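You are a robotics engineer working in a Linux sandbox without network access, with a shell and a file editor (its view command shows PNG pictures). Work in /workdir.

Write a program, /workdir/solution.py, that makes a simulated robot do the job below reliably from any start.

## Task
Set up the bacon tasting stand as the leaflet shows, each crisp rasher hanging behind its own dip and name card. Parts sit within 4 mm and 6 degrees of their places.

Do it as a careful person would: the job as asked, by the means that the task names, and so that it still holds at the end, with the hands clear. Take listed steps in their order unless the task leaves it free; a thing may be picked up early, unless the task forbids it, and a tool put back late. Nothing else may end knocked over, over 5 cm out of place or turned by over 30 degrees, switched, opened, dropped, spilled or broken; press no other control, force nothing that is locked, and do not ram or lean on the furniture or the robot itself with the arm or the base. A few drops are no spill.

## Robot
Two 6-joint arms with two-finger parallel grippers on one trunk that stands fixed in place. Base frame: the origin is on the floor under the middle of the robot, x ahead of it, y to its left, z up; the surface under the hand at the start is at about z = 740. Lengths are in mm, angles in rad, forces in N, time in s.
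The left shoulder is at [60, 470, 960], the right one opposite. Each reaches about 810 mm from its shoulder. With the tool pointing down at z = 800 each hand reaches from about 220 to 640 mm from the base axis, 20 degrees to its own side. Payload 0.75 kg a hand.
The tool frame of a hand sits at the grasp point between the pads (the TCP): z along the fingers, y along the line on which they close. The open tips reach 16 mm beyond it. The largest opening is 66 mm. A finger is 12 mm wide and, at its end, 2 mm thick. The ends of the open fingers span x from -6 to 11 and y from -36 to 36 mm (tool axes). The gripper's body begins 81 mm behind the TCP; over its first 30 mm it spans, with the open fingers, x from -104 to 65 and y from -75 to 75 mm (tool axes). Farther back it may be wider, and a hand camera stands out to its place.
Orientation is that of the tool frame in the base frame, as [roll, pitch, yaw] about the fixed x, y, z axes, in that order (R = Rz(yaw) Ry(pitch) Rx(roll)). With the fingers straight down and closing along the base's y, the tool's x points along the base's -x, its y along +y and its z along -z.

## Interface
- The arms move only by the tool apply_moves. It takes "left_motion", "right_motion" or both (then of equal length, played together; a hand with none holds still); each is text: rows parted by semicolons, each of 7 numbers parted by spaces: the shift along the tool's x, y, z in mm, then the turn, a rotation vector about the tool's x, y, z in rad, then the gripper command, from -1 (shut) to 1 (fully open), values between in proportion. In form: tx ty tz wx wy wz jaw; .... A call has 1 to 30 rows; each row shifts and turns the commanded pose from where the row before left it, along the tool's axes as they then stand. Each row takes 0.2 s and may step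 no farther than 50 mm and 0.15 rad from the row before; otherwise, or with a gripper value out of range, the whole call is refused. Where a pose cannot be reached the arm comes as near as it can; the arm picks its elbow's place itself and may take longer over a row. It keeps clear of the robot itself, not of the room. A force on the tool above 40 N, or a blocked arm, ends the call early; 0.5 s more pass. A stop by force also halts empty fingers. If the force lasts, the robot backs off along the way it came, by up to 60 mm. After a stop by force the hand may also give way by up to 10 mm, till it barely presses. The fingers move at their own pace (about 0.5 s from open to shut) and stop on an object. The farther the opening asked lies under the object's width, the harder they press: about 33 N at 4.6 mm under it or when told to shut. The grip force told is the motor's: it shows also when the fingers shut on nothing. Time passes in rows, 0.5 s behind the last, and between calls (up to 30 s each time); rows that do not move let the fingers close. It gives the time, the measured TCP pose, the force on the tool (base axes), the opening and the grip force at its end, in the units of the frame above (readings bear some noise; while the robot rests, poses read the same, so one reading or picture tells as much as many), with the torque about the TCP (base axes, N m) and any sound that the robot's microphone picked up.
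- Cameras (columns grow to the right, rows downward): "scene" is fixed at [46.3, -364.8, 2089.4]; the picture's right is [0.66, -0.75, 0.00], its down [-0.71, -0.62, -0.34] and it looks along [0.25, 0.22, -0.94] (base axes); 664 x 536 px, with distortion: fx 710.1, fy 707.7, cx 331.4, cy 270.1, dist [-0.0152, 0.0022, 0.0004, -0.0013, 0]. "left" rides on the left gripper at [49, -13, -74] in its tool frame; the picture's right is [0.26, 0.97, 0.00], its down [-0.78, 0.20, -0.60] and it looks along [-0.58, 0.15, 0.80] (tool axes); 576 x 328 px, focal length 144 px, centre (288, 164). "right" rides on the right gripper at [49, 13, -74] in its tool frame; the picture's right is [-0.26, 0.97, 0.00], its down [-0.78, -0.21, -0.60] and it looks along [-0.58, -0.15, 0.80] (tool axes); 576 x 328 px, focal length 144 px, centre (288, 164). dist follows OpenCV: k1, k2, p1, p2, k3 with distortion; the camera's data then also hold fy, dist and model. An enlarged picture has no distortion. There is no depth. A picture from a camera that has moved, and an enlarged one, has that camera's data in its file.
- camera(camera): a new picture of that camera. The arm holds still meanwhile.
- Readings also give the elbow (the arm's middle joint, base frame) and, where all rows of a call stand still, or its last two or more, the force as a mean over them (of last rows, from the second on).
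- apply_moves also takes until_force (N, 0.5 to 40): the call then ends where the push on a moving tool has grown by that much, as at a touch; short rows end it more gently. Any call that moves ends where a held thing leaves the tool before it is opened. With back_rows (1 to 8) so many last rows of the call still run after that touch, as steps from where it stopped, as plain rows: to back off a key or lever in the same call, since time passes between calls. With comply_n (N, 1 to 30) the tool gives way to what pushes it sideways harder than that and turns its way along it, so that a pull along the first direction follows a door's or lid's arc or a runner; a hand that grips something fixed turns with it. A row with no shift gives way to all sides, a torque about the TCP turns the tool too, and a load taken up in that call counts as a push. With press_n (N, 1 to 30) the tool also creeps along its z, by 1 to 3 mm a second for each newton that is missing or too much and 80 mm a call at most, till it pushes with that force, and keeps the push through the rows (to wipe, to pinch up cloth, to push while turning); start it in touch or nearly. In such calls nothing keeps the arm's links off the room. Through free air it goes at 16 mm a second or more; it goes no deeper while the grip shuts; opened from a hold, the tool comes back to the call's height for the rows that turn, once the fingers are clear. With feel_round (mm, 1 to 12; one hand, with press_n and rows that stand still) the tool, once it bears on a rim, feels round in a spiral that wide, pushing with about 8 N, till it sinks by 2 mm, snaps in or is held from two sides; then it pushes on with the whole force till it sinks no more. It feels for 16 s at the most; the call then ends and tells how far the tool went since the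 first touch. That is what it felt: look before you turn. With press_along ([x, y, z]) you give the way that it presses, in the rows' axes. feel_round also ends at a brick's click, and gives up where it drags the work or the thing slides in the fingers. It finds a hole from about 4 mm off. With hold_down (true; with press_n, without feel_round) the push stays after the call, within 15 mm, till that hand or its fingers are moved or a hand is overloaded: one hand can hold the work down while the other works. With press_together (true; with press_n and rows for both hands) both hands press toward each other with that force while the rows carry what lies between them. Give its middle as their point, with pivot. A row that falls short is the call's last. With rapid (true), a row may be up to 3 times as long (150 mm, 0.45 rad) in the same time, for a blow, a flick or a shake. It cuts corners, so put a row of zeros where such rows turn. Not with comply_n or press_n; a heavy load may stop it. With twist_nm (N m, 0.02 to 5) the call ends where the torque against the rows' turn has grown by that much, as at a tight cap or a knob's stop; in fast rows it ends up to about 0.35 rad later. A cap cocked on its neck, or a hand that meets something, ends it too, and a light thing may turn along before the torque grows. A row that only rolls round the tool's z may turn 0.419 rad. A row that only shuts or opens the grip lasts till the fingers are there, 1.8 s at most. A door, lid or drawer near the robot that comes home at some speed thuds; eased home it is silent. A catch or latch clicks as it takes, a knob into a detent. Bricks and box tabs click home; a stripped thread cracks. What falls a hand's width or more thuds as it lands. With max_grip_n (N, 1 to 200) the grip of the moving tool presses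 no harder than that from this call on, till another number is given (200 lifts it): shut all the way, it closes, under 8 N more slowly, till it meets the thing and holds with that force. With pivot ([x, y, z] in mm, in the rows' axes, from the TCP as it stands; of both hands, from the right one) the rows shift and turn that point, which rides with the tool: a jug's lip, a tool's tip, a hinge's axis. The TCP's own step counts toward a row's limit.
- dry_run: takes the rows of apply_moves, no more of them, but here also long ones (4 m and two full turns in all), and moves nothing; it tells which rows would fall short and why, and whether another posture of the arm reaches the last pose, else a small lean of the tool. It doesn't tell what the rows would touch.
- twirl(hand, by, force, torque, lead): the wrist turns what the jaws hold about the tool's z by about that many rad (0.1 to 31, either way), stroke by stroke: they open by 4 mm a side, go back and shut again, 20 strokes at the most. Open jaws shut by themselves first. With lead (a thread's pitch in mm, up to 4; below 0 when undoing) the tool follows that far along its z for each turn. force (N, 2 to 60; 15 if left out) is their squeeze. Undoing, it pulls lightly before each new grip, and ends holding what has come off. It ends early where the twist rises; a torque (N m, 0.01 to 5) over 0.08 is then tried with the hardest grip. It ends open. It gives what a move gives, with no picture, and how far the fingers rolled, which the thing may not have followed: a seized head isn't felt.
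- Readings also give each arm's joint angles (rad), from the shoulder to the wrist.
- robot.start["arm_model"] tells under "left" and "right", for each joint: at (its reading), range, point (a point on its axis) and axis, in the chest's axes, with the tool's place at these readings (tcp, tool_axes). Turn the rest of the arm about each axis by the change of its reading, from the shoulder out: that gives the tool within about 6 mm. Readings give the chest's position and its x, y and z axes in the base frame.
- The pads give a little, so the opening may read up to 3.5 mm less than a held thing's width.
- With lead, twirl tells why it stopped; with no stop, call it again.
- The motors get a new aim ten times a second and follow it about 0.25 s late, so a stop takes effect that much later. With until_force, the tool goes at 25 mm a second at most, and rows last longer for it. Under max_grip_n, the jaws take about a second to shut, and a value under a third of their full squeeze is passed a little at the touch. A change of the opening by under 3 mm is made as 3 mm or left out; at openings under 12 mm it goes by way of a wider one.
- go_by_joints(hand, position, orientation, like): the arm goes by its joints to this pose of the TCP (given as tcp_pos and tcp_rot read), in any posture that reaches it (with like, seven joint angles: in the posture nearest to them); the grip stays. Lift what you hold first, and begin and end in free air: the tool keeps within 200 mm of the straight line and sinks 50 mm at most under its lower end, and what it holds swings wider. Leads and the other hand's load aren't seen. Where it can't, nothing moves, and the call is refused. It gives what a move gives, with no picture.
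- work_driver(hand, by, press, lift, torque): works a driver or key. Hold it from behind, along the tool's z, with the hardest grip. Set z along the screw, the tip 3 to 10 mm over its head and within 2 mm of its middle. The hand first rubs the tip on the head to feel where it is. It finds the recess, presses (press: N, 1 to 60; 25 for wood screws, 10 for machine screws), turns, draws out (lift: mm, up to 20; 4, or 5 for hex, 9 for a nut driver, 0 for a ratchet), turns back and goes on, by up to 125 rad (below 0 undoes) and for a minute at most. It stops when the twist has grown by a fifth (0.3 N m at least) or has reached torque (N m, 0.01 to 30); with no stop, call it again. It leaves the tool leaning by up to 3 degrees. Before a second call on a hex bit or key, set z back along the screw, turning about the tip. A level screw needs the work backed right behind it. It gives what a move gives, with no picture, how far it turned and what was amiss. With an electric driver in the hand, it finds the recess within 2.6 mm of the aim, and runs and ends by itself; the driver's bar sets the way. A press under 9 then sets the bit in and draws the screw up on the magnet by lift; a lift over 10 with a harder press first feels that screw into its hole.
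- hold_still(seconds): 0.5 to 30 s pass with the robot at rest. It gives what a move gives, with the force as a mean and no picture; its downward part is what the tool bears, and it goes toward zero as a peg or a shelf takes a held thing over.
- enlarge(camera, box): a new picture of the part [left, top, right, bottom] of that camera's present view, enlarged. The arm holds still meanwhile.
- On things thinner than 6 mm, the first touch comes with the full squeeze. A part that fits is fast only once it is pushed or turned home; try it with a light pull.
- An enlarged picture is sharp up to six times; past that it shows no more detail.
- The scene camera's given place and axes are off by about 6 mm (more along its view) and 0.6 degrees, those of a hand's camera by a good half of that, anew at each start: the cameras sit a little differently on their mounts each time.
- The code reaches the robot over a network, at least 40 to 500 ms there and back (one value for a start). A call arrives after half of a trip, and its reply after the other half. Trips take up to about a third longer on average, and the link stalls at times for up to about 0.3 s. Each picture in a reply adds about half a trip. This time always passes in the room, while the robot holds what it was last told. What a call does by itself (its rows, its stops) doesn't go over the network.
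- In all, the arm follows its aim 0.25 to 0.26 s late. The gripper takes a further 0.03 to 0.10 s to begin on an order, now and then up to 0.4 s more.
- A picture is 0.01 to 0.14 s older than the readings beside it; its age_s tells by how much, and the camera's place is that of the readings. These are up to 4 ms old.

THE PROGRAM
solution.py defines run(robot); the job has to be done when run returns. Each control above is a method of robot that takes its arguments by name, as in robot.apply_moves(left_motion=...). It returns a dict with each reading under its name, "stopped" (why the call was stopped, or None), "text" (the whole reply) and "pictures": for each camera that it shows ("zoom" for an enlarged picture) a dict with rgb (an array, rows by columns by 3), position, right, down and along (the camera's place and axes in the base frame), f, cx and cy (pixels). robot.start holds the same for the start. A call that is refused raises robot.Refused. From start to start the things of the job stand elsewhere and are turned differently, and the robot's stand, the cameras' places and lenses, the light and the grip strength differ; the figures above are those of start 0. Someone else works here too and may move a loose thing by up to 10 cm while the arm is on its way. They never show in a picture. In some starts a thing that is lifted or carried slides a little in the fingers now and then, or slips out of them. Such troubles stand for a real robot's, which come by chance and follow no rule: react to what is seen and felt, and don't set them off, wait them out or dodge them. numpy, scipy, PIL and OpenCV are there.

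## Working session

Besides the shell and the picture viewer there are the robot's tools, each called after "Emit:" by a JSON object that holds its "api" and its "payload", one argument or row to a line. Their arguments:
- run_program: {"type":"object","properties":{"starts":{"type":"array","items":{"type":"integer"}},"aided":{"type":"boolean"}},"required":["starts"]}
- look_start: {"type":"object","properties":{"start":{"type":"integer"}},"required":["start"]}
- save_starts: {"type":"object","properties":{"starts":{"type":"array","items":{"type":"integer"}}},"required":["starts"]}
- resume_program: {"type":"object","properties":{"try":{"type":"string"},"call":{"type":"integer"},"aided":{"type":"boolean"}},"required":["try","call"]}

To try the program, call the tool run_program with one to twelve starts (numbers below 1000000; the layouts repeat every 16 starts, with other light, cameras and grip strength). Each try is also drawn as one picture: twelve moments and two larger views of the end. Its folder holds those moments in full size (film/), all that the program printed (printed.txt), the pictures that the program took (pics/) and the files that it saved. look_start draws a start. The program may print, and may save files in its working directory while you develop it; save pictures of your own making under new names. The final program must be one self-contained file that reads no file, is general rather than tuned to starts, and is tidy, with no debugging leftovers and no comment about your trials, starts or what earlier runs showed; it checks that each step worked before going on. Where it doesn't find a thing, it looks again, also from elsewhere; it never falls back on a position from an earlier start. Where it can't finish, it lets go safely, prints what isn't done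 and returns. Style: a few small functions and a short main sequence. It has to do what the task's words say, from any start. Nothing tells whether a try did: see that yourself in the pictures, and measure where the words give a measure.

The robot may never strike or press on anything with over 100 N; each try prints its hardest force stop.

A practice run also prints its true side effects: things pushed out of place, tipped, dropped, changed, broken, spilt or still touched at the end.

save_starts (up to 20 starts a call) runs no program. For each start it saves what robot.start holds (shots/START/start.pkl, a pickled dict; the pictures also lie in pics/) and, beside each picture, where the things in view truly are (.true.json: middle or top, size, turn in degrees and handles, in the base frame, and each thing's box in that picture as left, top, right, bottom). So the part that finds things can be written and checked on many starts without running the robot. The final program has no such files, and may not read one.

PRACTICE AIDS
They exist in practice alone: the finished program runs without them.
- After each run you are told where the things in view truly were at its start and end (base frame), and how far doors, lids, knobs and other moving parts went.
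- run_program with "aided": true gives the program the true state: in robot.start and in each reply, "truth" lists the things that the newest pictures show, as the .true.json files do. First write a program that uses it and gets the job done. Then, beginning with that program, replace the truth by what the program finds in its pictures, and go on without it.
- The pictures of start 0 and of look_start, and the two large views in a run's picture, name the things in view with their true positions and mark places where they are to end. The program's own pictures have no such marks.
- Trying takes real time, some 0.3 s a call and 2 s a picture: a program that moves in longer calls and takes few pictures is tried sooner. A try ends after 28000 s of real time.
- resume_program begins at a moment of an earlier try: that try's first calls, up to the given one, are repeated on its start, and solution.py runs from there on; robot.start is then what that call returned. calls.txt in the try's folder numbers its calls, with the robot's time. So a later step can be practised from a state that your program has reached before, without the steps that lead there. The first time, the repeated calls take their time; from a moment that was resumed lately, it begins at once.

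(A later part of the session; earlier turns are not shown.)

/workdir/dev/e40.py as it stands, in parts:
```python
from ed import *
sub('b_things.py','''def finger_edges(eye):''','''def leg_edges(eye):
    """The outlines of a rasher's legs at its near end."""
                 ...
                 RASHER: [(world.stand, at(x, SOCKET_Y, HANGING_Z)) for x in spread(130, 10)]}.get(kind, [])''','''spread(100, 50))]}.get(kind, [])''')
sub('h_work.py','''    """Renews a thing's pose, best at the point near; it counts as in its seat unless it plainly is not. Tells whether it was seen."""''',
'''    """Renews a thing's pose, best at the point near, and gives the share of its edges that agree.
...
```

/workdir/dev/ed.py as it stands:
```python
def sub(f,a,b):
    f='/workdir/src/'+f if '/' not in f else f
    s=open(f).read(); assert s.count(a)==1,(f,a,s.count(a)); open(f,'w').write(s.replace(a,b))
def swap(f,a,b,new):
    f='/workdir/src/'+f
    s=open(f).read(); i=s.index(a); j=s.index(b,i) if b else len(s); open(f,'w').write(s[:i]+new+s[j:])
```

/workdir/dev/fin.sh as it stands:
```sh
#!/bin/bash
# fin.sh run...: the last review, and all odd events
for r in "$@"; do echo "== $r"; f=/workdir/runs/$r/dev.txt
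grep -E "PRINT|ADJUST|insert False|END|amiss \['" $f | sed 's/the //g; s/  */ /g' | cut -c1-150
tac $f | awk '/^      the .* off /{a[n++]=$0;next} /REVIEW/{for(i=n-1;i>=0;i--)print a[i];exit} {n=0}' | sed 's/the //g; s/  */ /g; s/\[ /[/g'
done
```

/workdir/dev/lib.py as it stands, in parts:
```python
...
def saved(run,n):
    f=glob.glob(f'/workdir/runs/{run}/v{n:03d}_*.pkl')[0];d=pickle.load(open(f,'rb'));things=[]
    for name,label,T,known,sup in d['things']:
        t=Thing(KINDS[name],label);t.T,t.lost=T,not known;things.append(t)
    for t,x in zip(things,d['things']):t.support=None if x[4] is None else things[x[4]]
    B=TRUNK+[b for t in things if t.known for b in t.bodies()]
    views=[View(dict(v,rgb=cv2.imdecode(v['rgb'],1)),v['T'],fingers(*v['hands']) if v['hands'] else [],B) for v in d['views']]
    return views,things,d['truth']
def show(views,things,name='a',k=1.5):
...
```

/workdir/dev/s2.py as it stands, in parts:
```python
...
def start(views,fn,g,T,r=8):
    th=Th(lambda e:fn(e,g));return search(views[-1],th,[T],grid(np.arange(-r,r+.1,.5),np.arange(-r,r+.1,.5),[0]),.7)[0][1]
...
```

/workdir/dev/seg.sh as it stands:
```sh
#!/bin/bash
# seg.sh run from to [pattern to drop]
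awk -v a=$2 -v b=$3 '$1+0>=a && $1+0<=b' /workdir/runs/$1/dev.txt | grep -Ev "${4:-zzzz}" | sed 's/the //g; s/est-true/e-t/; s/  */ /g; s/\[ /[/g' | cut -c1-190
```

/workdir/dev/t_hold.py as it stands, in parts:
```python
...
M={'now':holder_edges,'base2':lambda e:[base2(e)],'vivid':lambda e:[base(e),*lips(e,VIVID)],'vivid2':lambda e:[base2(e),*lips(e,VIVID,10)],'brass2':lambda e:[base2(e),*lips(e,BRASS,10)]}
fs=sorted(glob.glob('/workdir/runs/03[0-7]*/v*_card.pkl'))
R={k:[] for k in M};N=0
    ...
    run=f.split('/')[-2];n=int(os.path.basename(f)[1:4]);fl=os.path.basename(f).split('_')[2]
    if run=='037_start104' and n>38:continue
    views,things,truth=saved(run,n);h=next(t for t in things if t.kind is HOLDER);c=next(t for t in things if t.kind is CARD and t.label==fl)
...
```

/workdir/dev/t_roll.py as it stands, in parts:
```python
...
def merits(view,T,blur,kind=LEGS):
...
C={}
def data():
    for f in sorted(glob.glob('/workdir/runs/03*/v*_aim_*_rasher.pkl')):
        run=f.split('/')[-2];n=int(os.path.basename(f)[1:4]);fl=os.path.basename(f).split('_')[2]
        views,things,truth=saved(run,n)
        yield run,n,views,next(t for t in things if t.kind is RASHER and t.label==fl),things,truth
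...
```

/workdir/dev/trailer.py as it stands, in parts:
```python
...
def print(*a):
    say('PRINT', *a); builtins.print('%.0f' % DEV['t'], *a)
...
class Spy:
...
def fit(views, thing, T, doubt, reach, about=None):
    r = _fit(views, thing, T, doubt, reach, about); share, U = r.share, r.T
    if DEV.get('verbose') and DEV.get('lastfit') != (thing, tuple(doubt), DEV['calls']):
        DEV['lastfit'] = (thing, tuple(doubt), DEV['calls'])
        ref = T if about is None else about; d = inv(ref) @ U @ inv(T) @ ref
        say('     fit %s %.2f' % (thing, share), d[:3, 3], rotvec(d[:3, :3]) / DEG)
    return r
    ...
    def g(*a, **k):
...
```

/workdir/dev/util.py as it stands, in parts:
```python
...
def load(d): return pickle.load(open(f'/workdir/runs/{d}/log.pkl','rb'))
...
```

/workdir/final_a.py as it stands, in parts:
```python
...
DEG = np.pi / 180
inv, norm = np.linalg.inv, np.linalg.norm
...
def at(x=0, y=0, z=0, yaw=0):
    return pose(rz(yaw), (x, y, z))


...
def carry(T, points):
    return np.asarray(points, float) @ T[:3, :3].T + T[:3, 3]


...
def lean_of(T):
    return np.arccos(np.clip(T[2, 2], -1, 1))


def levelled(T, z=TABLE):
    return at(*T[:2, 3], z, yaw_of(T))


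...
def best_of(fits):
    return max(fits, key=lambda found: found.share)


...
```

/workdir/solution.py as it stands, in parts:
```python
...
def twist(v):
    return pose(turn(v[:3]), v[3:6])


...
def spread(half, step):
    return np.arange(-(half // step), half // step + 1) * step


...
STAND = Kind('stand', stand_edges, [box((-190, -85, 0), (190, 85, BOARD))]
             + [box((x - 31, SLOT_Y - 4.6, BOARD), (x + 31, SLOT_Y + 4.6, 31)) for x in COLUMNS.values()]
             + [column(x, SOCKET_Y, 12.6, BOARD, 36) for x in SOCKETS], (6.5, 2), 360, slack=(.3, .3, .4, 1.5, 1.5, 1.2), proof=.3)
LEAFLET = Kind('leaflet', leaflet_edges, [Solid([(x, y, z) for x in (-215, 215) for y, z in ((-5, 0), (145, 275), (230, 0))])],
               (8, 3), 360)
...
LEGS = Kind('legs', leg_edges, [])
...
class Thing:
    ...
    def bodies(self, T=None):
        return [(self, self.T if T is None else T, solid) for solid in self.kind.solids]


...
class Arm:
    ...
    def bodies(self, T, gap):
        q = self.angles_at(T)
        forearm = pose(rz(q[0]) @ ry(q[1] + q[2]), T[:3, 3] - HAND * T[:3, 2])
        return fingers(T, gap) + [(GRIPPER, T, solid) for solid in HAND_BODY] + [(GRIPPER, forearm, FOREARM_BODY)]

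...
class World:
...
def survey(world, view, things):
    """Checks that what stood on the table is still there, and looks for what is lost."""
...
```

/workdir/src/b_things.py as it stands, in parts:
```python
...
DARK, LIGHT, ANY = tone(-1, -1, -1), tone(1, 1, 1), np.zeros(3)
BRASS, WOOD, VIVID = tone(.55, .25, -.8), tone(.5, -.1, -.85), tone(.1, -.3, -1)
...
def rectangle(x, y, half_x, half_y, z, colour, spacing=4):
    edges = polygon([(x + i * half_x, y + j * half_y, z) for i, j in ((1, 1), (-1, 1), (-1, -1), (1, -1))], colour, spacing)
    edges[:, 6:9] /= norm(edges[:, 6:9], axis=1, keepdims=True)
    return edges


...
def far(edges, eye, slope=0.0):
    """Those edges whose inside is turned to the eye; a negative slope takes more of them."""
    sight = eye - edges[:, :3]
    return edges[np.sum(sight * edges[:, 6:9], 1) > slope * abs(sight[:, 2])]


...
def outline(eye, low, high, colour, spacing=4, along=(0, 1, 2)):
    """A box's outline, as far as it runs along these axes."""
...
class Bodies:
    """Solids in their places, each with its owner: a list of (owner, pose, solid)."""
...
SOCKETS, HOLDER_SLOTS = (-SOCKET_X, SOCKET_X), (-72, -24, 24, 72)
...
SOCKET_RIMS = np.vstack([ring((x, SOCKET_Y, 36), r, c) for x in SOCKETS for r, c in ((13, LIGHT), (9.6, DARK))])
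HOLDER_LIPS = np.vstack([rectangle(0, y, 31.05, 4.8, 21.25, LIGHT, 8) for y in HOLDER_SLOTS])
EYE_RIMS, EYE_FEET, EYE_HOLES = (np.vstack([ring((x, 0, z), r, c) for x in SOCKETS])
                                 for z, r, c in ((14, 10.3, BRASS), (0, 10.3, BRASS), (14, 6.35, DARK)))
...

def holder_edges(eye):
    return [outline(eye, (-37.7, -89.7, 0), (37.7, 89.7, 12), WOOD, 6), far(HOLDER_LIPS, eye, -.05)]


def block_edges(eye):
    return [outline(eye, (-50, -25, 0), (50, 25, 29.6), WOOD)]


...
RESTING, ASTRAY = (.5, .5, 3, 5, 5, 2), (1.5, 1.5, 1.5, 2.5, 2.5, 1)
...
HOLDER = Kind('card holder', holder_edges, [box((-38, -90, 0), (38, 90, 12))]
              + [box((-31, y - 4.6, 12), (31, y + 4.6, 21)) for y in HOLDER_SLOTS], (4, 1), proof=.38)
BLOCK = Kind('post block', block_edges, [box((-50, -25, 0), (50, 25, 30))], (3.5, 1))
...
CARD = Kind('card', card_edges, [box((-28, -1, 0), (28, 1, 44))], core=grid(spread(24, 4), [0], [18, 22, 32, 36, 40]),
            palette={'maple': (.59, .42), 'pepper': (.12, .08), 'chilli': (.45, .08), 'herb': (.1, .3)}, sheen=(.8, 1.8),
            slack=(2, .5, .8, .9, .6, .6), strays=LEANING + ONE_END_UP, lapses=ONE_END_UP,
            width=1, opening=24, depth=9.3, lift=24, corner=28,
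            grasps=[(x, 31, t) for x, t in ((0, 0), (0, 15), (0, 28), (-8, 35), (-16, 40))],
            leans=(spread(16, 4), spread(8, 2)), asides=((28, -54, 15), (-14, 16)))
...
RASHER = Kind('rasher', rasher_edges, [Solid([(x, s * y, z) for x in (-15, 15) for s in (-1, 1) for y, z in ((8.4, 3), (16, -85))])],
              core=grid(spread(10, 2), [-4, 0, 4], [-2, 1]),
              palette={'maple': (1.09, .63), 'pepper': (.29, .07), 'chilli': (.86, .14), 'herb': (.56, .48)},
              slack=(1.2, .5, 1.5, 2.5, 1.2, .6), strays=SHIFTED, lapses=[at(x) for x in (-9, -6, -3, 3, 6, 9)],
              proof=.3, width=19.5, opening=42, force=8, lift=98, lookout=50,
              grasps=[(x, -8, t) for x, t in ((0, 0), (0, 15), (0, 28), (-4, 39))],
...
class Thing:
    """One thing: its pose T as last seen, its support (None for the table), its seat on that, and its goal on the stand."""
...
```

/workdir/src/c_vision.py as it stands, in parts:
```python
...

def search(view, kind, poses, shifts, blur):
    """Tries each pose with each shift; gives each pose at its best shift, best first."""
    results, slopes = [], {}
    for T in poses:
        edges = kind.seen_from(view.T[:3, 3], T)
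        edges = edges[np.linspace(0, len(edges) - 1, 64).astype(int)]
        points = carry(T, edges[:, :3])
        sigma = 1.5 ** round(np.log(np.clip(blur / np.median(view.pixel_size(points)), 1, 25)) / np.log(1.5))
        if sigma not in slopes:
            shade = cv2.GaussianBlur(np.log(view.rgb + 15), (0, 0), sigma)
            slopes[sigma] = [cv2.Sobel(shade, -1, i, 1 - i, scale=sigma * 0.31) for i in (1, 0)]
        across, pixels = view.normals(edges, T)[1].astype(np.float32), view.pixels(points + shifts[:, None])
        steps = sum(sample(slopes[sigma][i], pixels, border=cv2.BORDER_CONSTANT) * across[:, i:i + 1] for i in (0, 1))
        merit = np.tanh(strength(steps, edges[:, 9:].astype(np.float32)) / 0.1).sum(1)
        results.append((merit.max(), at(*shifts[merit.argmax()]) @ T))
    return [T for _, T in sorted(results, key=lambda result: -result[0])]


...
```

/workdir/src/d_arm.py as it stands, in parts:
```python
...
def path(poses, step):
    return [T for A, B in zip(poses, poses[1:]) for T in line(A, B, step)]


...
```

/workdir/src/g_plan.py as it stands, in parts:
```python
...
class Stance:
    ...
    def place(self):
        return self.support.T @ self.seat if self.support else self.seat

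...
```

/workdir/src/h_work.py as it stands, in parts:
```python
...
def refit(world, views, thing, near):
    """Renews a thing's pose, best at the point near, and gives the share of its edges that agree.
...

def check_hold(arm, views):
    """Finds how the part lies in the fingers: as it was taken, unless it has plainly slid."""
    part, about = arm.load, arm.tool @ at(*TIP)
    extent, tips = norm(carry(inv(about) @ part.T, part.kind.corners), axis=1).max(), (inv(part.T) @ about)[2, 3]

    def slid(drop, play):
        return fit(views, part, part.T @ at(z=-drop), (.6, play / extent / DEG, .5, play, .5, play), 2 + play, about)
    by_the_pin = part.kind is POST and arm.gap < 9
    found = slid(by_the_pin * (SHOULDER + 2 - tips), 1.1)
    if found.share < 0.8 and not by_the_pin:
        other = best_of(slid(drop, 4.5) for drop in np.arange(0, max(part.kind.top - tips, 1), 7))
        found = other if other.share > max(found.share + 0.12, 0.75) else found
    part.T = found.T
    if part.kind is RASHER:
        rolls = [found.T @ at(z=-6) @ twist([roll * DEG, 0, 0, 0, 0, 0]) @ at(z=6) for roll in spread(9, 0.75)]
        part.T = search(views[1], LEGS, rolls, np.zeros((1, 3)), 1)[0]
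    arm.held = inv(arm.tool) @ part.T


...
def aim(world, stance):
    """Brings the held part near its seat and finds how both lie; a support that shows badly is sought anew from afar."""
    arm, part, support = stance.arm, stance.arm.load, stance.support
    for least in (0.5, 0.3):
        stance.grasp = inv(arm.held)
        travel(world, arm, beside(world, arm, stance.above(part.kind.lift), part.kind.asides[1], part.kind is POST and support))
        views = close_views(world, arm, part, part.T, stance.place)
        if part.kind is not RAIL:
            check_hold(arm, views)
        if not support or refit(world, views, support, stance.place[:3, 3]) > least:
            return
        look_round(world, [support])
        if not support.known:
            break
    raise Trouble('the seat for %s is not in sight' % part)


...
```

View /workdir/tmp/a.png

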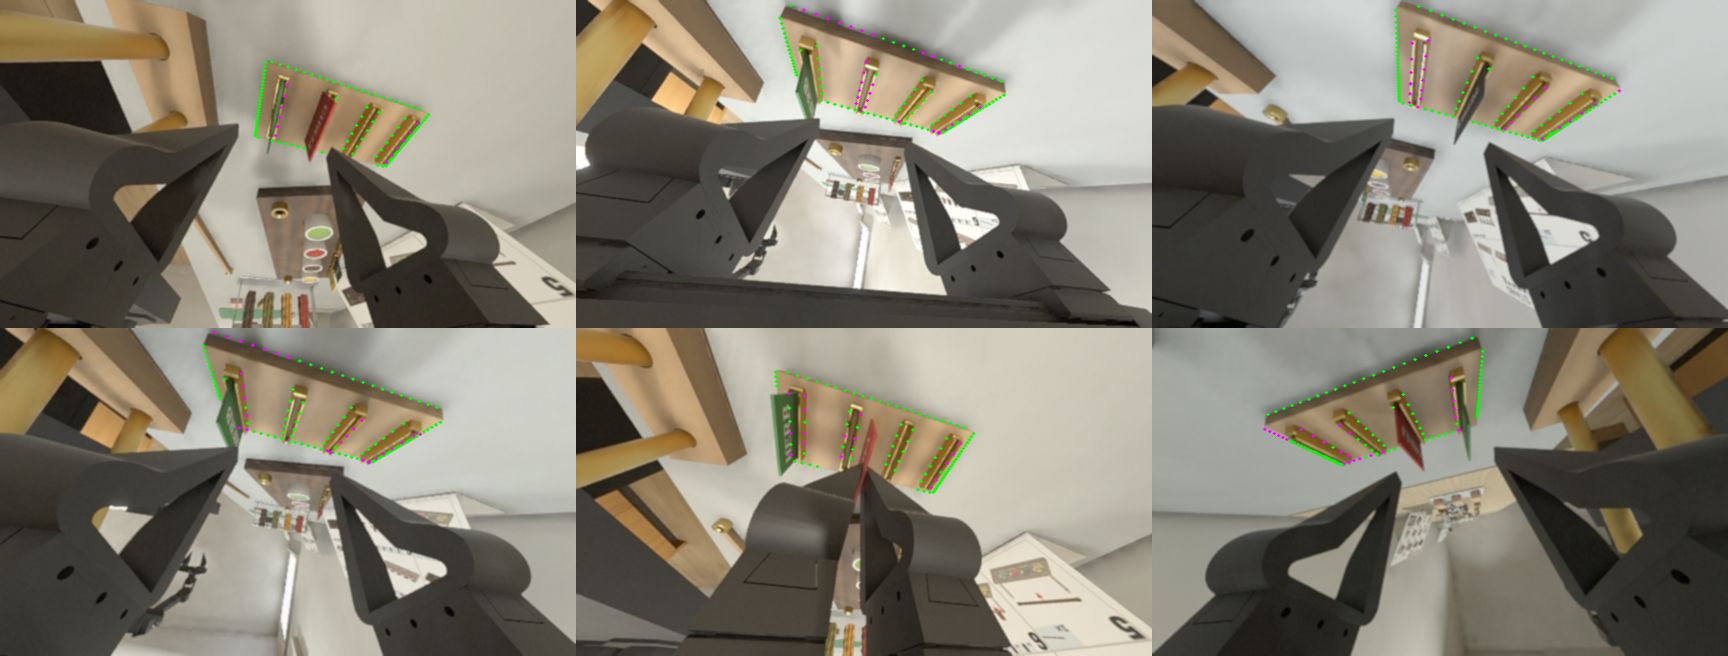

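```bash
cd /workdir/dev && cat > e41.py <<'EOF'
from ed import *
swap('b_things.py','def holder_edges(eye):','def block_edges','''def holder_edges(eye):
    sides = [outline(eye, (-37.7, -89.7, 0), (37.7, 89.7, 12), WOOD, spacing, along=[k]) for k, spacing in enumerate((3, 8))]
    return [np.vstack(sides), *[outline(eye, (-31, y - 4.7, 12), (31, y + 4.7, 21.2), BRASS, 10, along=[0]) for y in HOLDER_SLOTS]]


''')
sub('b_things.py','''HOLDER_LIPS = np.vstack([rectangle(0, y, 31.05, 4.8, 21.25, LIGHT, 8) for y in HOLDER_SLOTS])
''','')
EOF
PYTHONPATH=. python e41.py; cat t_dev.py | head -50; ls *.py; cat > t_hold3.py <<'EOF'
from lib import *
import os,sys
OLD=np.vstack([rectangle(0, y, 31.05, 4.8, 21.25, LIGHT, 8) for y in HOLDER_SLOTS])
old=replace(HOLDER,edges=lambda eye:[outline(eye, (-37.7, -89.7, 0), (37.7, 89.7, 12), WOOD, 6), far(OLD, eye, -.05)])
class W:
    stand=None
    def shift(s,t,T):t.T=T
if sys.argv[1]=='scene':
  R=[]
  for f in sorted(glob.glob('/workdir/runs/03[0-7]*/v002_survey.pkl')):
    views,things,truth=saved(f.split('/')[-2],2);h=next(t for t in things if t.kind is HOLDER);T=h.T;r=[]
    for k in (old,HOLDER):
        h.kind=k;g=fit(views,h,T,RESTING,4);r+=[g.share,norm((g.T-T)[:2,3])]
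    R.append(r)
  print(np.array(R).T.round(2))
else:
  R=[];rng=np.random.default_rng(0)
  for f in sorted(glob.glob('/workdir/runs/03[0-7]*/v*_card.pkl')):
    run=f.split('/')[-2];n=int(os.path.basename(f)[1:4]);fl=os.path.basename(f).split('_')[2]
    if run=='037_start104' and n>37:continue
    views,things,truth=saved(run,n);h=next(t for t in things if t.kind is HOLDER);c=next(t for t in things if t.kind is CARD and t.label==fl)
    if norm((c.T-h.T)[:2,3])>90:continue
    T=best_of(fit(views,h,h.T@at(0,dy),RESTING,3) for dy in (0,-5,5)).T
    for d in (3,8):
        h.seat=levelled(T)@at(rng.uniform(-d,d)*.7,rng.choice([-1,1])*rng.uniform(d/2,d),0,rng.normal()*.005)
        s=refit(W(),views,h,c.T[:3,3]);e=carry(inv(T),c.T[:3,3])-carry(inv(h.T),c.T[:3,3]);R.append((d,s,*e))
        if norm(e[:2])>1.8:print(run,n,d,round(s,2),e.round(1))
  R=np.array(R);print(len(R),R.std(0))
EOF
time (OMP_NUM_THREADS=1 python t_hold3.py scene & OMP_NUM_THREADS=1 python t_hold3.py hand; wait)
```

```text
import glob,re,numpy as np
for name in ('stand','card holder','post block','rack'):
    rows=[]
    for run in sorted(glob.glob('/workdir/runs/03[2-6]_*/dev.txt')):
        L=open(run).read().split('\n')
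        for i,l in enumerate(L):
            m=re.search(r'fit the %s (\d\.\d\d) \[(.*?)\] \[(.*?)\]'%name,l)
            if m:
                nxt=next(x for x in L[i+1:]+['END'] if ' fit ' not in x)
                if 'REVIEW' in nxt:continue
                d=np.array(m[2].split(),float);r=np.array(m[3].split(),float)
                rows.append((float(m[1]),np.hypot(*d[:2]),abs(r[2]),run.split('/')[-2][-9:],l.split()[0]))
    a=np.array([r[:3] for r in rows]);print(name,len(a),'share',np.percentile(a[:,0],[1,2,5,10,50]).round(2),'dev',np.percentile(a[:,1],[50,90,95,98,99]).round(1),'yaw',np.percentile(a[:,2],[50,90,95,98,99]).round(1))
    if name=='stand':
        print([(r[0],round(r[1],1),r[2],r[3],r[4]) for r in rows if r[1]>2.5 or r[0]<.56])
ba.py
c1.py
c2.py
cal1.py
cal10.py
cal2.py
cal3.py
cal4.py
cal5.py
cal6.py
cal7.py
cal8.py
cal9.py
dyn.py
dyn2.py
e100.py
e40.py
e41.py
e99.py
ed.py
f1.py
f2.py
f3.py
f4.py
fit0.py
g1.py
g2.py
g3.py
g4.py
g5.py
h1.py
k1.py
k2.py
k3.py
k4.py
k5.py
k6.py
k7.py
kin0.py
lay.py
lib.py
only.py
p_servo.py
p_servo2.py
p_survey.py
pics.py
plib.py
plot.py
probe_geo.py
r1.py
r2.py
s1.py
s2.py
s3.py
s4.py
shape.py
shares.py
sv1.py
sv10.py
sv11.py
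sv12.py
sv13.py
sv2.py
sv3.py
sv4.py
sv5.py
sv6.py
sv7.py
sv8.py
sv9.py
t1.py
t2.py
t3.py
t4.py
t5.py
t_dev.py
t_hold.py
t_hold2.py
t_off.py
t_order.py
t_plan.py
t_reach.py
t_roll.py
t_roll2.py
t_route.py
t_rs.py
t_s2.py
t_spot.py
t_stand.py
t_survey.py
t_view.py
t_vis.py
trailer.py
u1.py
u10.py
u2.py
u3.py
u4.py
u5.py
u6.py
u7.py
u8.py
u9.py
util.py
v1.py
v10.py
v11.py
v12.py
v13.py
v2.py
v3.py
v4.py
v5.py
v6.py
v7.py
v8.py
v9.py
views.py
[[0.93 0.94 0.94 0.92 0.92 0.82 0.93 0.95 0.86 0.77 0.92 0.89 0.89 0.94 0.94 0.9  0.94 0.95 0.9  0.94 0.92 0.93 0.92 0.94 0.94 0.93 0.95]
 [0.03 0.03 0.02 0.07 0.02 0.06 0.03 0.   0.02 0.06 0.03 0.05 0.08 0.05 0.02 0.03 0.02 0.01 0.06 0.06 0.16 0.04 0.07 0.01 0.01 0.01 0.01]
 [0.88 0.96 0.95 0.95 0.92 0.89 0.95 0.96 0.95 0.82 0.91 0.95 0.95 0.96 0.89 0.93 0.96 0.96 0.9  0.94 0.93 0.82 0.95 0.87 0.88 0.95 0.96]
 [0.31 0.21 0.27 0.44 0.33 0.85 0.24 0.18 0.32 0.38 0.36 0.29 0.28 0.27 0.17 0.42 0.23 0.25 0.4  0.2  0.12 0.42 0.42 0.12 0.11 0.44 0.24]]
030_start8 40 3 0.79 [ 0.  2. -0.]
030_start8 42 8 0.65 [-2.6 -0.4  3.3]
031_start26 25 8 0.63 [ 0.7 -1.8 -0.4]
032_start25 24 8 0.49 [0.  8.4 1.4]
033_start25 23 8 0.48 [0.1 8.4 1.4]
033_start27 22 8 0.53 [ 0.3 -7.6 -0.3]
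033_start29 33 8 0.41 [1.5 9.4 3.3]
034_start24 28 3 0.75 [-1.9  0.1  2.6]
034_start24 33 3 0.83 [ 0.   1.9 -0.6]
034_start24 35 3 0.8 [-0.   2.1  0. ]
034_start24 37 3 0.7 [-3.  -0.4  3.6]
034_start24 37 8 0.7 [-3.  -0.4  3.6]
036_start104 32 3 0.78 [ 0.   2.  -0.2]
036_start104 32 8 0.78 [ 0.   2.  -0.2]
036_start104 33 3 0.77 [-0.   2.  -0.2]
036_start104 33 8 0.76 [-0.   2.  -0.2]
036_start104 34 3 0.77 [ 0.1  2.  -0.1]
036_start104 34 8 0.77 [ 0.1  2.  -0.1]
037_start119 33 8 0.42 [1.2 9.2 3.1]
037_start120 40 8 0.68 [-2.5 -0.6  3.9]
240 [2.5  0.07 0.55 1.46 0.98]
real	0m31.469s
user	0m33.133s
sys	0m0.721s
```

```bash
cd /workdir/dev && cat > e42.py <<'EOF'
from ed import *
sub('b_things.py','(4, 1), proof=.38)','(4, 1), proof=.5)')
sub('h_work.py','for least in (0.5, 0.3):','for least in (0.5, 0):')
sub('h_work.py','stance.place[:3, 3]) > least:','stance.place[:3, 3]) > max(least, support.kind.proof):')
EOF
PYTHONPATH=. python e42.py; cat t_survey.py; ls ../shots | wc -l; ./fin.sh 037_start120 037_start119; grep -h "rasher" ../runs/037_start1{20,19}/dev.txt | grep -c aim; grep -h -B0 "hold gap 19\|hold gap 20\|hold gap 18" ../runs/037_start1{20,19}/dev.txt | cut -c1-130; grep -c "LOOK ROUND" ../runs/037_start1{20,19}/dev.txt
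```

```text
from s4 import *
import sys
class Rob:
    def __init__(s,k):s.start=pickle.load(open(f'../shots/{k}/start.pkl','rb'))
for k in M:
    if str(k) not in sys.argv[1:]:continue
    w=World(Rob(k));rng=np.random.default_rng(k);v=View(M[k][0],at(*rng.normal(0,1.5,3))@M[k][1]);t0=time.time();survey(w,v,w.things);t1=time.time()-t0
    L=truth_things(k);msg=''
    for t in w.things:
        if not t.known:msg+=' MISSING '+str(t);continue
        c=[norm((t.T-u.T)[:3,3]) for u in L if u.kind is t.kind and (u.label==t.label or t.kind is POST)]
        if c and min(c)>6:msg+=' %s off %.0f'%(t,min(c))
    v.bodies=Bodies(w.bodies())
    print(k,'%.1fs'%t1,msg,'gone:',[str(t) for t in w.things if t.known and not t.support and gone(v,t)],'discord %.2f'%max(discord(v,t,t.T) for t in w.things if t.known),flush=True)
    pickle.dump(w.fixtures[1].T,open('../tmp/leaf%d.pkl'%k,'wb'))
    sheet([crop(v,t,t.T,(300,300),label=str(t)[4:]) for t in w.things[2:5]+w.steps[1]+w.steps[4][:2] if t.known],9,'s%d'%k)
24
== 037_start120
 822.7 #345 insert False 0 (array([0.2, 2.8, 7.8]), 'gap', 0.8)
 845.0 #357 insert False 1.5 (array([0.8, 1.1, 8.2]), 'gap', 0.8)
 867.1 #369 insert False -1.5 (array([0.2, 3.5, 7.1]), 'gap', 0.8)
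1580.8 #683 REVIEW v070_review amiss ['pepper rasher'] stand [0. 0. 0.] 
1593.2 #687 ADJUST pepper rasher off [-2.4 0.6 0. ] lean 0.9
1627.8 #704 PRINT stand is set up
1627.8 #704 END cpu 108
 rail off [0. 0. 0.] lean 1.0 true [0.9 0.4 0. ]/0 
 maple rasher off [-0.9 -1.4 0.1] lean 0.5 true [-1.6 -1.3 0. ]/0 
 pepper rasher off [-0.5 -0.3 0.1] lean 0.8 true [0.4 -0.2 0. ]/0 
 chilli rasher off [-1.9 0.6 0.3] lean 0.5 true [-0.7 0.6 0. ]/0 
 herb rasher off [-2.2 -0.3 0.1] lean 0.8 true [-0.2 0. 0. ]/0
== 037_start119
 392.2 #172 insert False 0 (array([ 0.1, -0.7, 11.4]), 'gap', 44.8)
 564.7 #257 insert False 0 (array([ 0.6, -1.4, 11. ]), 'gap', 44.8)
1336.2 #616 PRINT stand is set up
1336.2 #616 END cpu 92
 rail off [0. 0. 0.] lean 0.3 true [-0.9 0. 0. ]/0 
 maple rasher off [0.4 -0.2 0. ] lean 0.5 true [0.1 -0.6 0. ]/0 
 pepper rasher off [1.2 -0.5 -0.1] lean 1.1 true [1.1 -0.9 0. ]/0 
 chilli rasher off [1. -0.1 0.1] lean 1.8 true [0.1 -0.1 0. ]/0 
 herb rasher off [-0.8 1.2 0.1] lean 0.1 true [-0.8 0.6 0. ]/0
8
1396.9 #599   hold gap 18.8 est-true [-0.6 -3.8  0.2] yaw 1.8 tilt 2 turn [-0.9 -1.5  0.9] lean 1.6
--
1450.2 #624   hold gap 19.2 est-true [-1.7 -4.9 -0. ] yaw 0.4 tilt 1 turn [1.  0.3 0.3] lean 0.8
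--
1497.1 #645   hold gap 19.8 est-true [-0.7 -5.4 -0.3] yaw 0.2 tilt 3 turn [-1.9  1.3  1. ] lean 2.6
--
1550.0 #669   hold gap 18.8 est-true [ 0.1 -2.8 -0.6] yaw -0.1 tilt 1 turn [-5.7 -0.6 -0.3] lean 6.0
--
1171.5 #538   hold gap 18.9 est-true [-2.6  5.8  0.9] yaw 1.7 tilt 17 turn [-2.5 -1.6  0.5] lean 18.1
--
1223.7 #562   hold gap 19.2 est-true [-1.   3.6  0.6] yaw 0.8 tilt 1 turn [ 0.3 -0.4 -0.1] lean 0.8
--
1266.0 #582   hold gap 20.0 est-true [-1.2  4.9  0.3] yaw 2.5 tilt 1 turn [ 0.4 -1.4  0.6] lean 1.6
--
1308.1 #602   hold gap 19.6 est-true [-0.3  4.8 -0.6] yaw 2.8 tilt 1 turn [1.  0.3 1. ] lean 1.7
../runs/037_start120/dev.txt:1
../runs/037_start119/dev.txt:1
```

```bash
cd /workdir/dev && ./seg.sh 037_start120 1540 1580; cat > t1.py <<'EOF'
from t_roll import *
import lib
run='037_start120';f=sorted(glob.glob('/workdir/runs/%s/v*_aim_*_rasher.pkl'%run))[-1];n=int(os.path.basename(f)[1:4]);print(f)
views,things,truth=saved(run,n);p=next(t for t in things if t.kind is RASHER and t.label in f)
m=merits(views[1],p.T,1,lib.LEGS);print([(x[1].round(1),x[0].round()) for x in m])
L=Thing(lib.LEGS);L.T=p.T
for v in views:v.bodies=Bodies([])
show(views,[p,L])
EOF
python t1.py | sed 's/np.float..//g'
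```

```text
1540.0 #665 move z 960 miss [1.4 0.6 -2.6] [0.1 -0.1 0.3] strain -0.68
1540.0 #665 PUT maple rasher right corner 0 tilt 0 lean 0 slope 0.0 cost 1.1 at [502.4 -298.6 911.4] on stand
1550.0 #669 fit maple rasher 0.60 [-0.3 -0.5 2.7] [-1.1 -0.6 0.2]
1550.0 #669 fit maple rasher 0.49 [0.8 0.8 -3.5] [-0.1 -4. 0.3]
1550.0 #669 hold gap 18.8 e-t [0.1 -2.8 -0.6] yaw -0.1 tilt 1 turn [-5.7 -0.6 -0.3] lean 6.0
1550.0 #669 fit stand 0.87 [0.9 0.8 0.2] [-0.1 0.2 -0. ]
1550.0 #669 aim e-t [-0.8 -4.9 -0.2] yaw -0.9 tilt 0 v068_aim_maple_rasher
1554.2 #671 move z 1021 miss [0.1 0.1 -1.5] [-0.2 0.2 0.1] strain -0.36
1558.5 #672 move z 927 miss [-0.1 0.8 -0.6] [0.1 0.1 0. ] strain -0.64
1560.3 #673 insert True 0 (array([1. , 0.8, 0.4]), 'gap', 18.8)
1562.0 #674 move z 923 miss [0.1 0.1 -0. ] [0. -0. 0.] strain -0.63
1565.7 #676 move z 951 miss [0.1 0.2 0.4] [0. -0.3 0. ] strain -0.58
1568.2 #677 move z 1001 miss [-1.2 0.7 2.3] [0.1 -0.1 0. ] strain -0.43
1568.2 #679 fit stand 0.87 [0.1 0.5 0.1] [-0.1 0.1 -0. ]
1568.2 #679 fit maple rasher 0.42 [-1.2 -1.3 1. ] [1.7 -0.4 0.5]
1568.2 #679 inspect maple rasher v069_inspect_maple_rasher e-t [-3.4 -4.6 1.1] yaw -0.4 tilt 0 off [-1.2 -1.3 1. ] lean 1.8
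/workdir/runs/037_start120/v068_aim_maple_rasher.pkl
[((-9.0), (-1.0)), ((-8.2), (-4.0)), ((-7.5), (-12.0)), ((-6.8), (-26.0)), ((-6.0), (-41.0)), ((-5.2), (-51.0)), ((-4.5), (-51.0)), ((-3.8), (-45.0)), ((-3.0), (2.0)), ((-2.2), (26.0)), ((-1.5), (28.0)), ((-0.8), (28.0)), ((0.0), (29.0)), ((0.8), (27.0)), ((1.5), (20.0)), ((2.2), (15.0)), ((3.0), (11.0)), ((3.8), (8.0)), ((4.5), (-1.0)), ((5.2), (-12.0)), ((6.0), (-8.0)), ((6.8), (0.0)), ((7.5), (1.0)), ((8.2), (-6.0)), ((9.0), (-16.0))]
```

View /workdir/tmp/a.png

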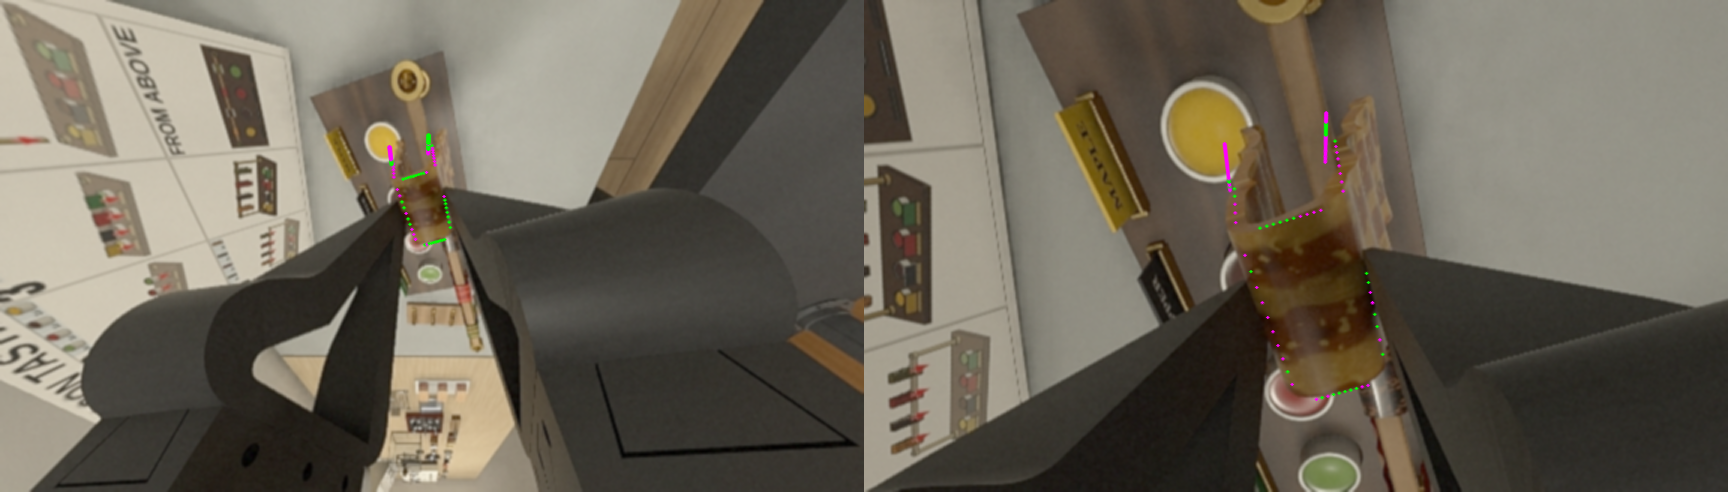

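```bash
cd /workdir/dev && cat > t1.py <<'EOF'
from t_roll import *
import lib
R=[]
for run,n,views,p,things,truth in data():
    C.clear();m=merits(views[1],p.T,1,lib.LEGS);b=max(m,key=lambda x:x[0])
    t=[t for t in truth or [] if p.label in t['name'] and 'rasher' in t['name']]
    R.append((round(float(b[0])),round(float(b[1]),1),round(float(m[12][0])),p.label[:2],run[2:3]+run[9:],t[0]['tilt'] if t else -1,round(float(lean_of(p.T)/DEG)),round(float(lean_of(b[2])/DEG))))
print('merit roll merit0 flavour run truetilt before after')
print(sorted(R)[:16]);print(sorted(R,key=lambda r:-abs(r[1]))[:16]);print(np.percentile([r[0] for r in R],[25,50,75]))
EOF
python t1.py
```

```text
merit roll merit0 flavour run truetilt before after
[(29, 0.0, 29, 'ma', '7120', 1, 6, 6), (51, -2.2, 48, 'he', '126', 2, 2, 4), (52, 0.0, 52, 'he', '221', 1, 2, 2), (54, 0.0, 54, 'pe', '7120', 3, 3, 3), (55, 0.8, 54, 'ma', '126', 15, 15, 15), (55, 0.8, 55, 'ma', '325', 1, 5, 5), (55, 3.8, 11, 'ma', '02', 4, 9, 6), (56, 1.5, 53, 'he', '424', 1, 3, 2), (59, -0.8, 53, 'ma', '438', 4, 2, 3), (59, -0.8, 58, 'pe', '119', 2, 2, 2), (59, 0.0, 59, 'ch', '7120', 1, 1, 1), (59, 0.0, 59, 'ma', '439', 16, 16, 16), (59, 0.8, 58, 'ma', '08', 0, 1, 0), (60, -2.2, -2, 'ma', '424', 0, 1, 1), (60, -0.8, 47, 'ma', '430', 1, 3, 4), (60, 0.0, 60, 'he', '7120', 2, 2, 2)]
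[(64, -5.2, -48, 'pe', '424', 5, 0, 5), (64, -4.5, -34, 'ch', '223', 3, 2, 3), (55, 3.8, 11, 'ma', '02', 4, 9, 6), (64, 3.8, 11, 'ma', '117', 4, 8, 4), (62, 3.0, 46, 'he', '00', 1, 1, 2), (62, 3.0, 36, 'ma', '02', 9, 10, 7), (60, 3.0, 40, 'he', '223', 0, 1, 2), (64, -3.0, -22, 'pe', '329', 3, 1, 3), (63, 3.0, 56, 'ch', '431', 1, 1, 2), (63, -3.0, -14, 'ma', '435', 3, 2, 3), (64, -3.0, -12, 'pe', '435', 4, 1, 4), (64, -3.0, -2, 'ch', '435', 4, 1, 4), (64, -3.0, 13, 'he', '435', 3, 1, 3), (64, -3.0, -7, 'ch', '438', 4, 1, 4), (64, 3.0, 36, 'he', '439', 1, 2, 1), (64, 2.2, 49, 'ch', '00', 0, 1, 1)]
[61. 63. 64.]
```

```bash
cd /workdir/dev && cat > e43.py <<'EOF'
from ed import *
sub('c_vision.py','''def search(view, kind, poses, shifts, blur):
    """Tries each pose with each shift; gives each pose at its best shift, best first."""''','''def search(view, kind, poses, shifts, blur, least=-1):
    """Tries each pose with each shift; gives each pose at its best shift, best first, if its merit (-1 to 1) is above the least."""''')
sub('c_vision.py','/ 0.1).sum(1)','/ 0.1).mean(1)')
sub('c_vision.py','''    return [T for _, T in sorted(results, key=lambda result: -result[0])]''','''    return [T for merit, T in sorted(results, key=lambda result: -result[0]) if merit > least]''')
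sub('h_work.py','''    part.T = found.T
    if part.kind is RASHER:
        rolls = [found.T @ at(z=-6) @ twist([roll * DEG, 0, 0, 0, 0, 0]) @ at(z=6) for roll in spread(9, 0.75)]
        part.T = search(views[1], LEGS, rolls, np.zeros((1, 3)), 1)[0]
    arm.held''','''    part.T = rolled(views[1], found.T) if part.kind is RASHER else found.T
    arm.held''')
sub('h_work.py','''def check_hold(arm, views):''','''def rolled(view, T):
    """A held rasher's pose, rolled between the fingers till its legs lie where they are seen, if they show plainly."""
    rolls = [T @ at(z=-6) @ twist([roll * DEG, 0, 0, 0, 0, 0]) @ at(z=6) for roll in spread(9, 0.75)]
    return next(iter(search(view, LEGS, rolls, np.zeros((1, 3)), 1, least=0.66)), T)


def check_hold(arm, views):''')
EOF
PYTHONPATH=. python e43.py; cat > t1.py <<'EOF'
from lib import *
import os
class Rob:
    def __init__(s,k):s.start=pickle.load(open(f'../shots/{k}/start.pkl','rb'))
import sys
for f in sorted(glob.glob('/workdir/runs/03[0-7]*/v001_survey.pkl'))[int(sys.argv[1])::4]:
    run=f.split('/')[-2];views,things,truth=saved(run,1);w=World(Rob(0));v=views[0];v.bodies=Bodies(w.bodies())
    survey(w,v,[t for t in w.things if t.kind in (STAND,LEAFLET,HOLDER,CARD)])
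    print(run,[(t.known,round(float(norm((t.T-u.T)[:3,3])),1)) for t,u in zip(w.things,things) if t.kind in (HOLDER,CARD)])
EOF
time (OMP_NUM_THREADS=1 python t1.py 0 & OMP_NUM_THREADS=1 python t1.py 1; wait); cd ..; ./build.sh; cp solution.py final_b.py; awk 'length>140' solution.py
```

```text
030_start10 [(True, 0.2), (True, 0.2), (True, 0.2), (True, 0.2), (True, 0.2)]
031_start19 [(True, 1.9), (True, 1.6), (True, 2.0), (True, 1.8), (True, 2.3)]
032_start22 [(True, 0.4), (True, 379.4), (True, 0.3), (True, 0.4), (True, 0.3)]
033_start27 [(True, 0.5), (True, 0.2), (True, 0.5), (True, 0.4), (True, 0.7)]
034_start30 [(True, 0.2), (True, 0.3), (True, 0.3), (True, 0.2), (True, 0.4)]
034_start39 [(True, 1.0), (True, 1.0), (True, 1.0), (True, 1.0), (True, 1.0)]
037_start119 [(True, 0.4), (True, 0.3), (True, 0.4), (True, 0.4), (True, 0.5)]
030_start0 [(True, 0.3), (True, 0.3), (True, 0.3), (True, 0.3), (True, 0.3)]
031_start17 [(True, 0.6), (True, 0.6), (True, 0.6), (True, 0.6), (True, 0.6)]
032_start21 [(True, 0.3), (True, 0.3), (True, 0.3), (True, 0.3), (True, 0.3)]
033_start25 [(True, 0.6), (True, 0.5), (True, 0.6), (True, 0.5), (True, 0.6)]
034_start24 [(True, 0.3), (True, 0.2), (True, 0.3), (True, 0.3), (True, 0.3)]
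034_start38 [(True, 0.1), (True, 0.1), (True, 0.2), (True, 0.1), (True, 0.2)]
037_start104 [(True, 0.2), (True, 0.1), (True, 0.2), (True, 0.1), (True, 0.2)]
1550 solution.py
real	1m23.431s
user	2m38.582s
sys	0m2.665s
```

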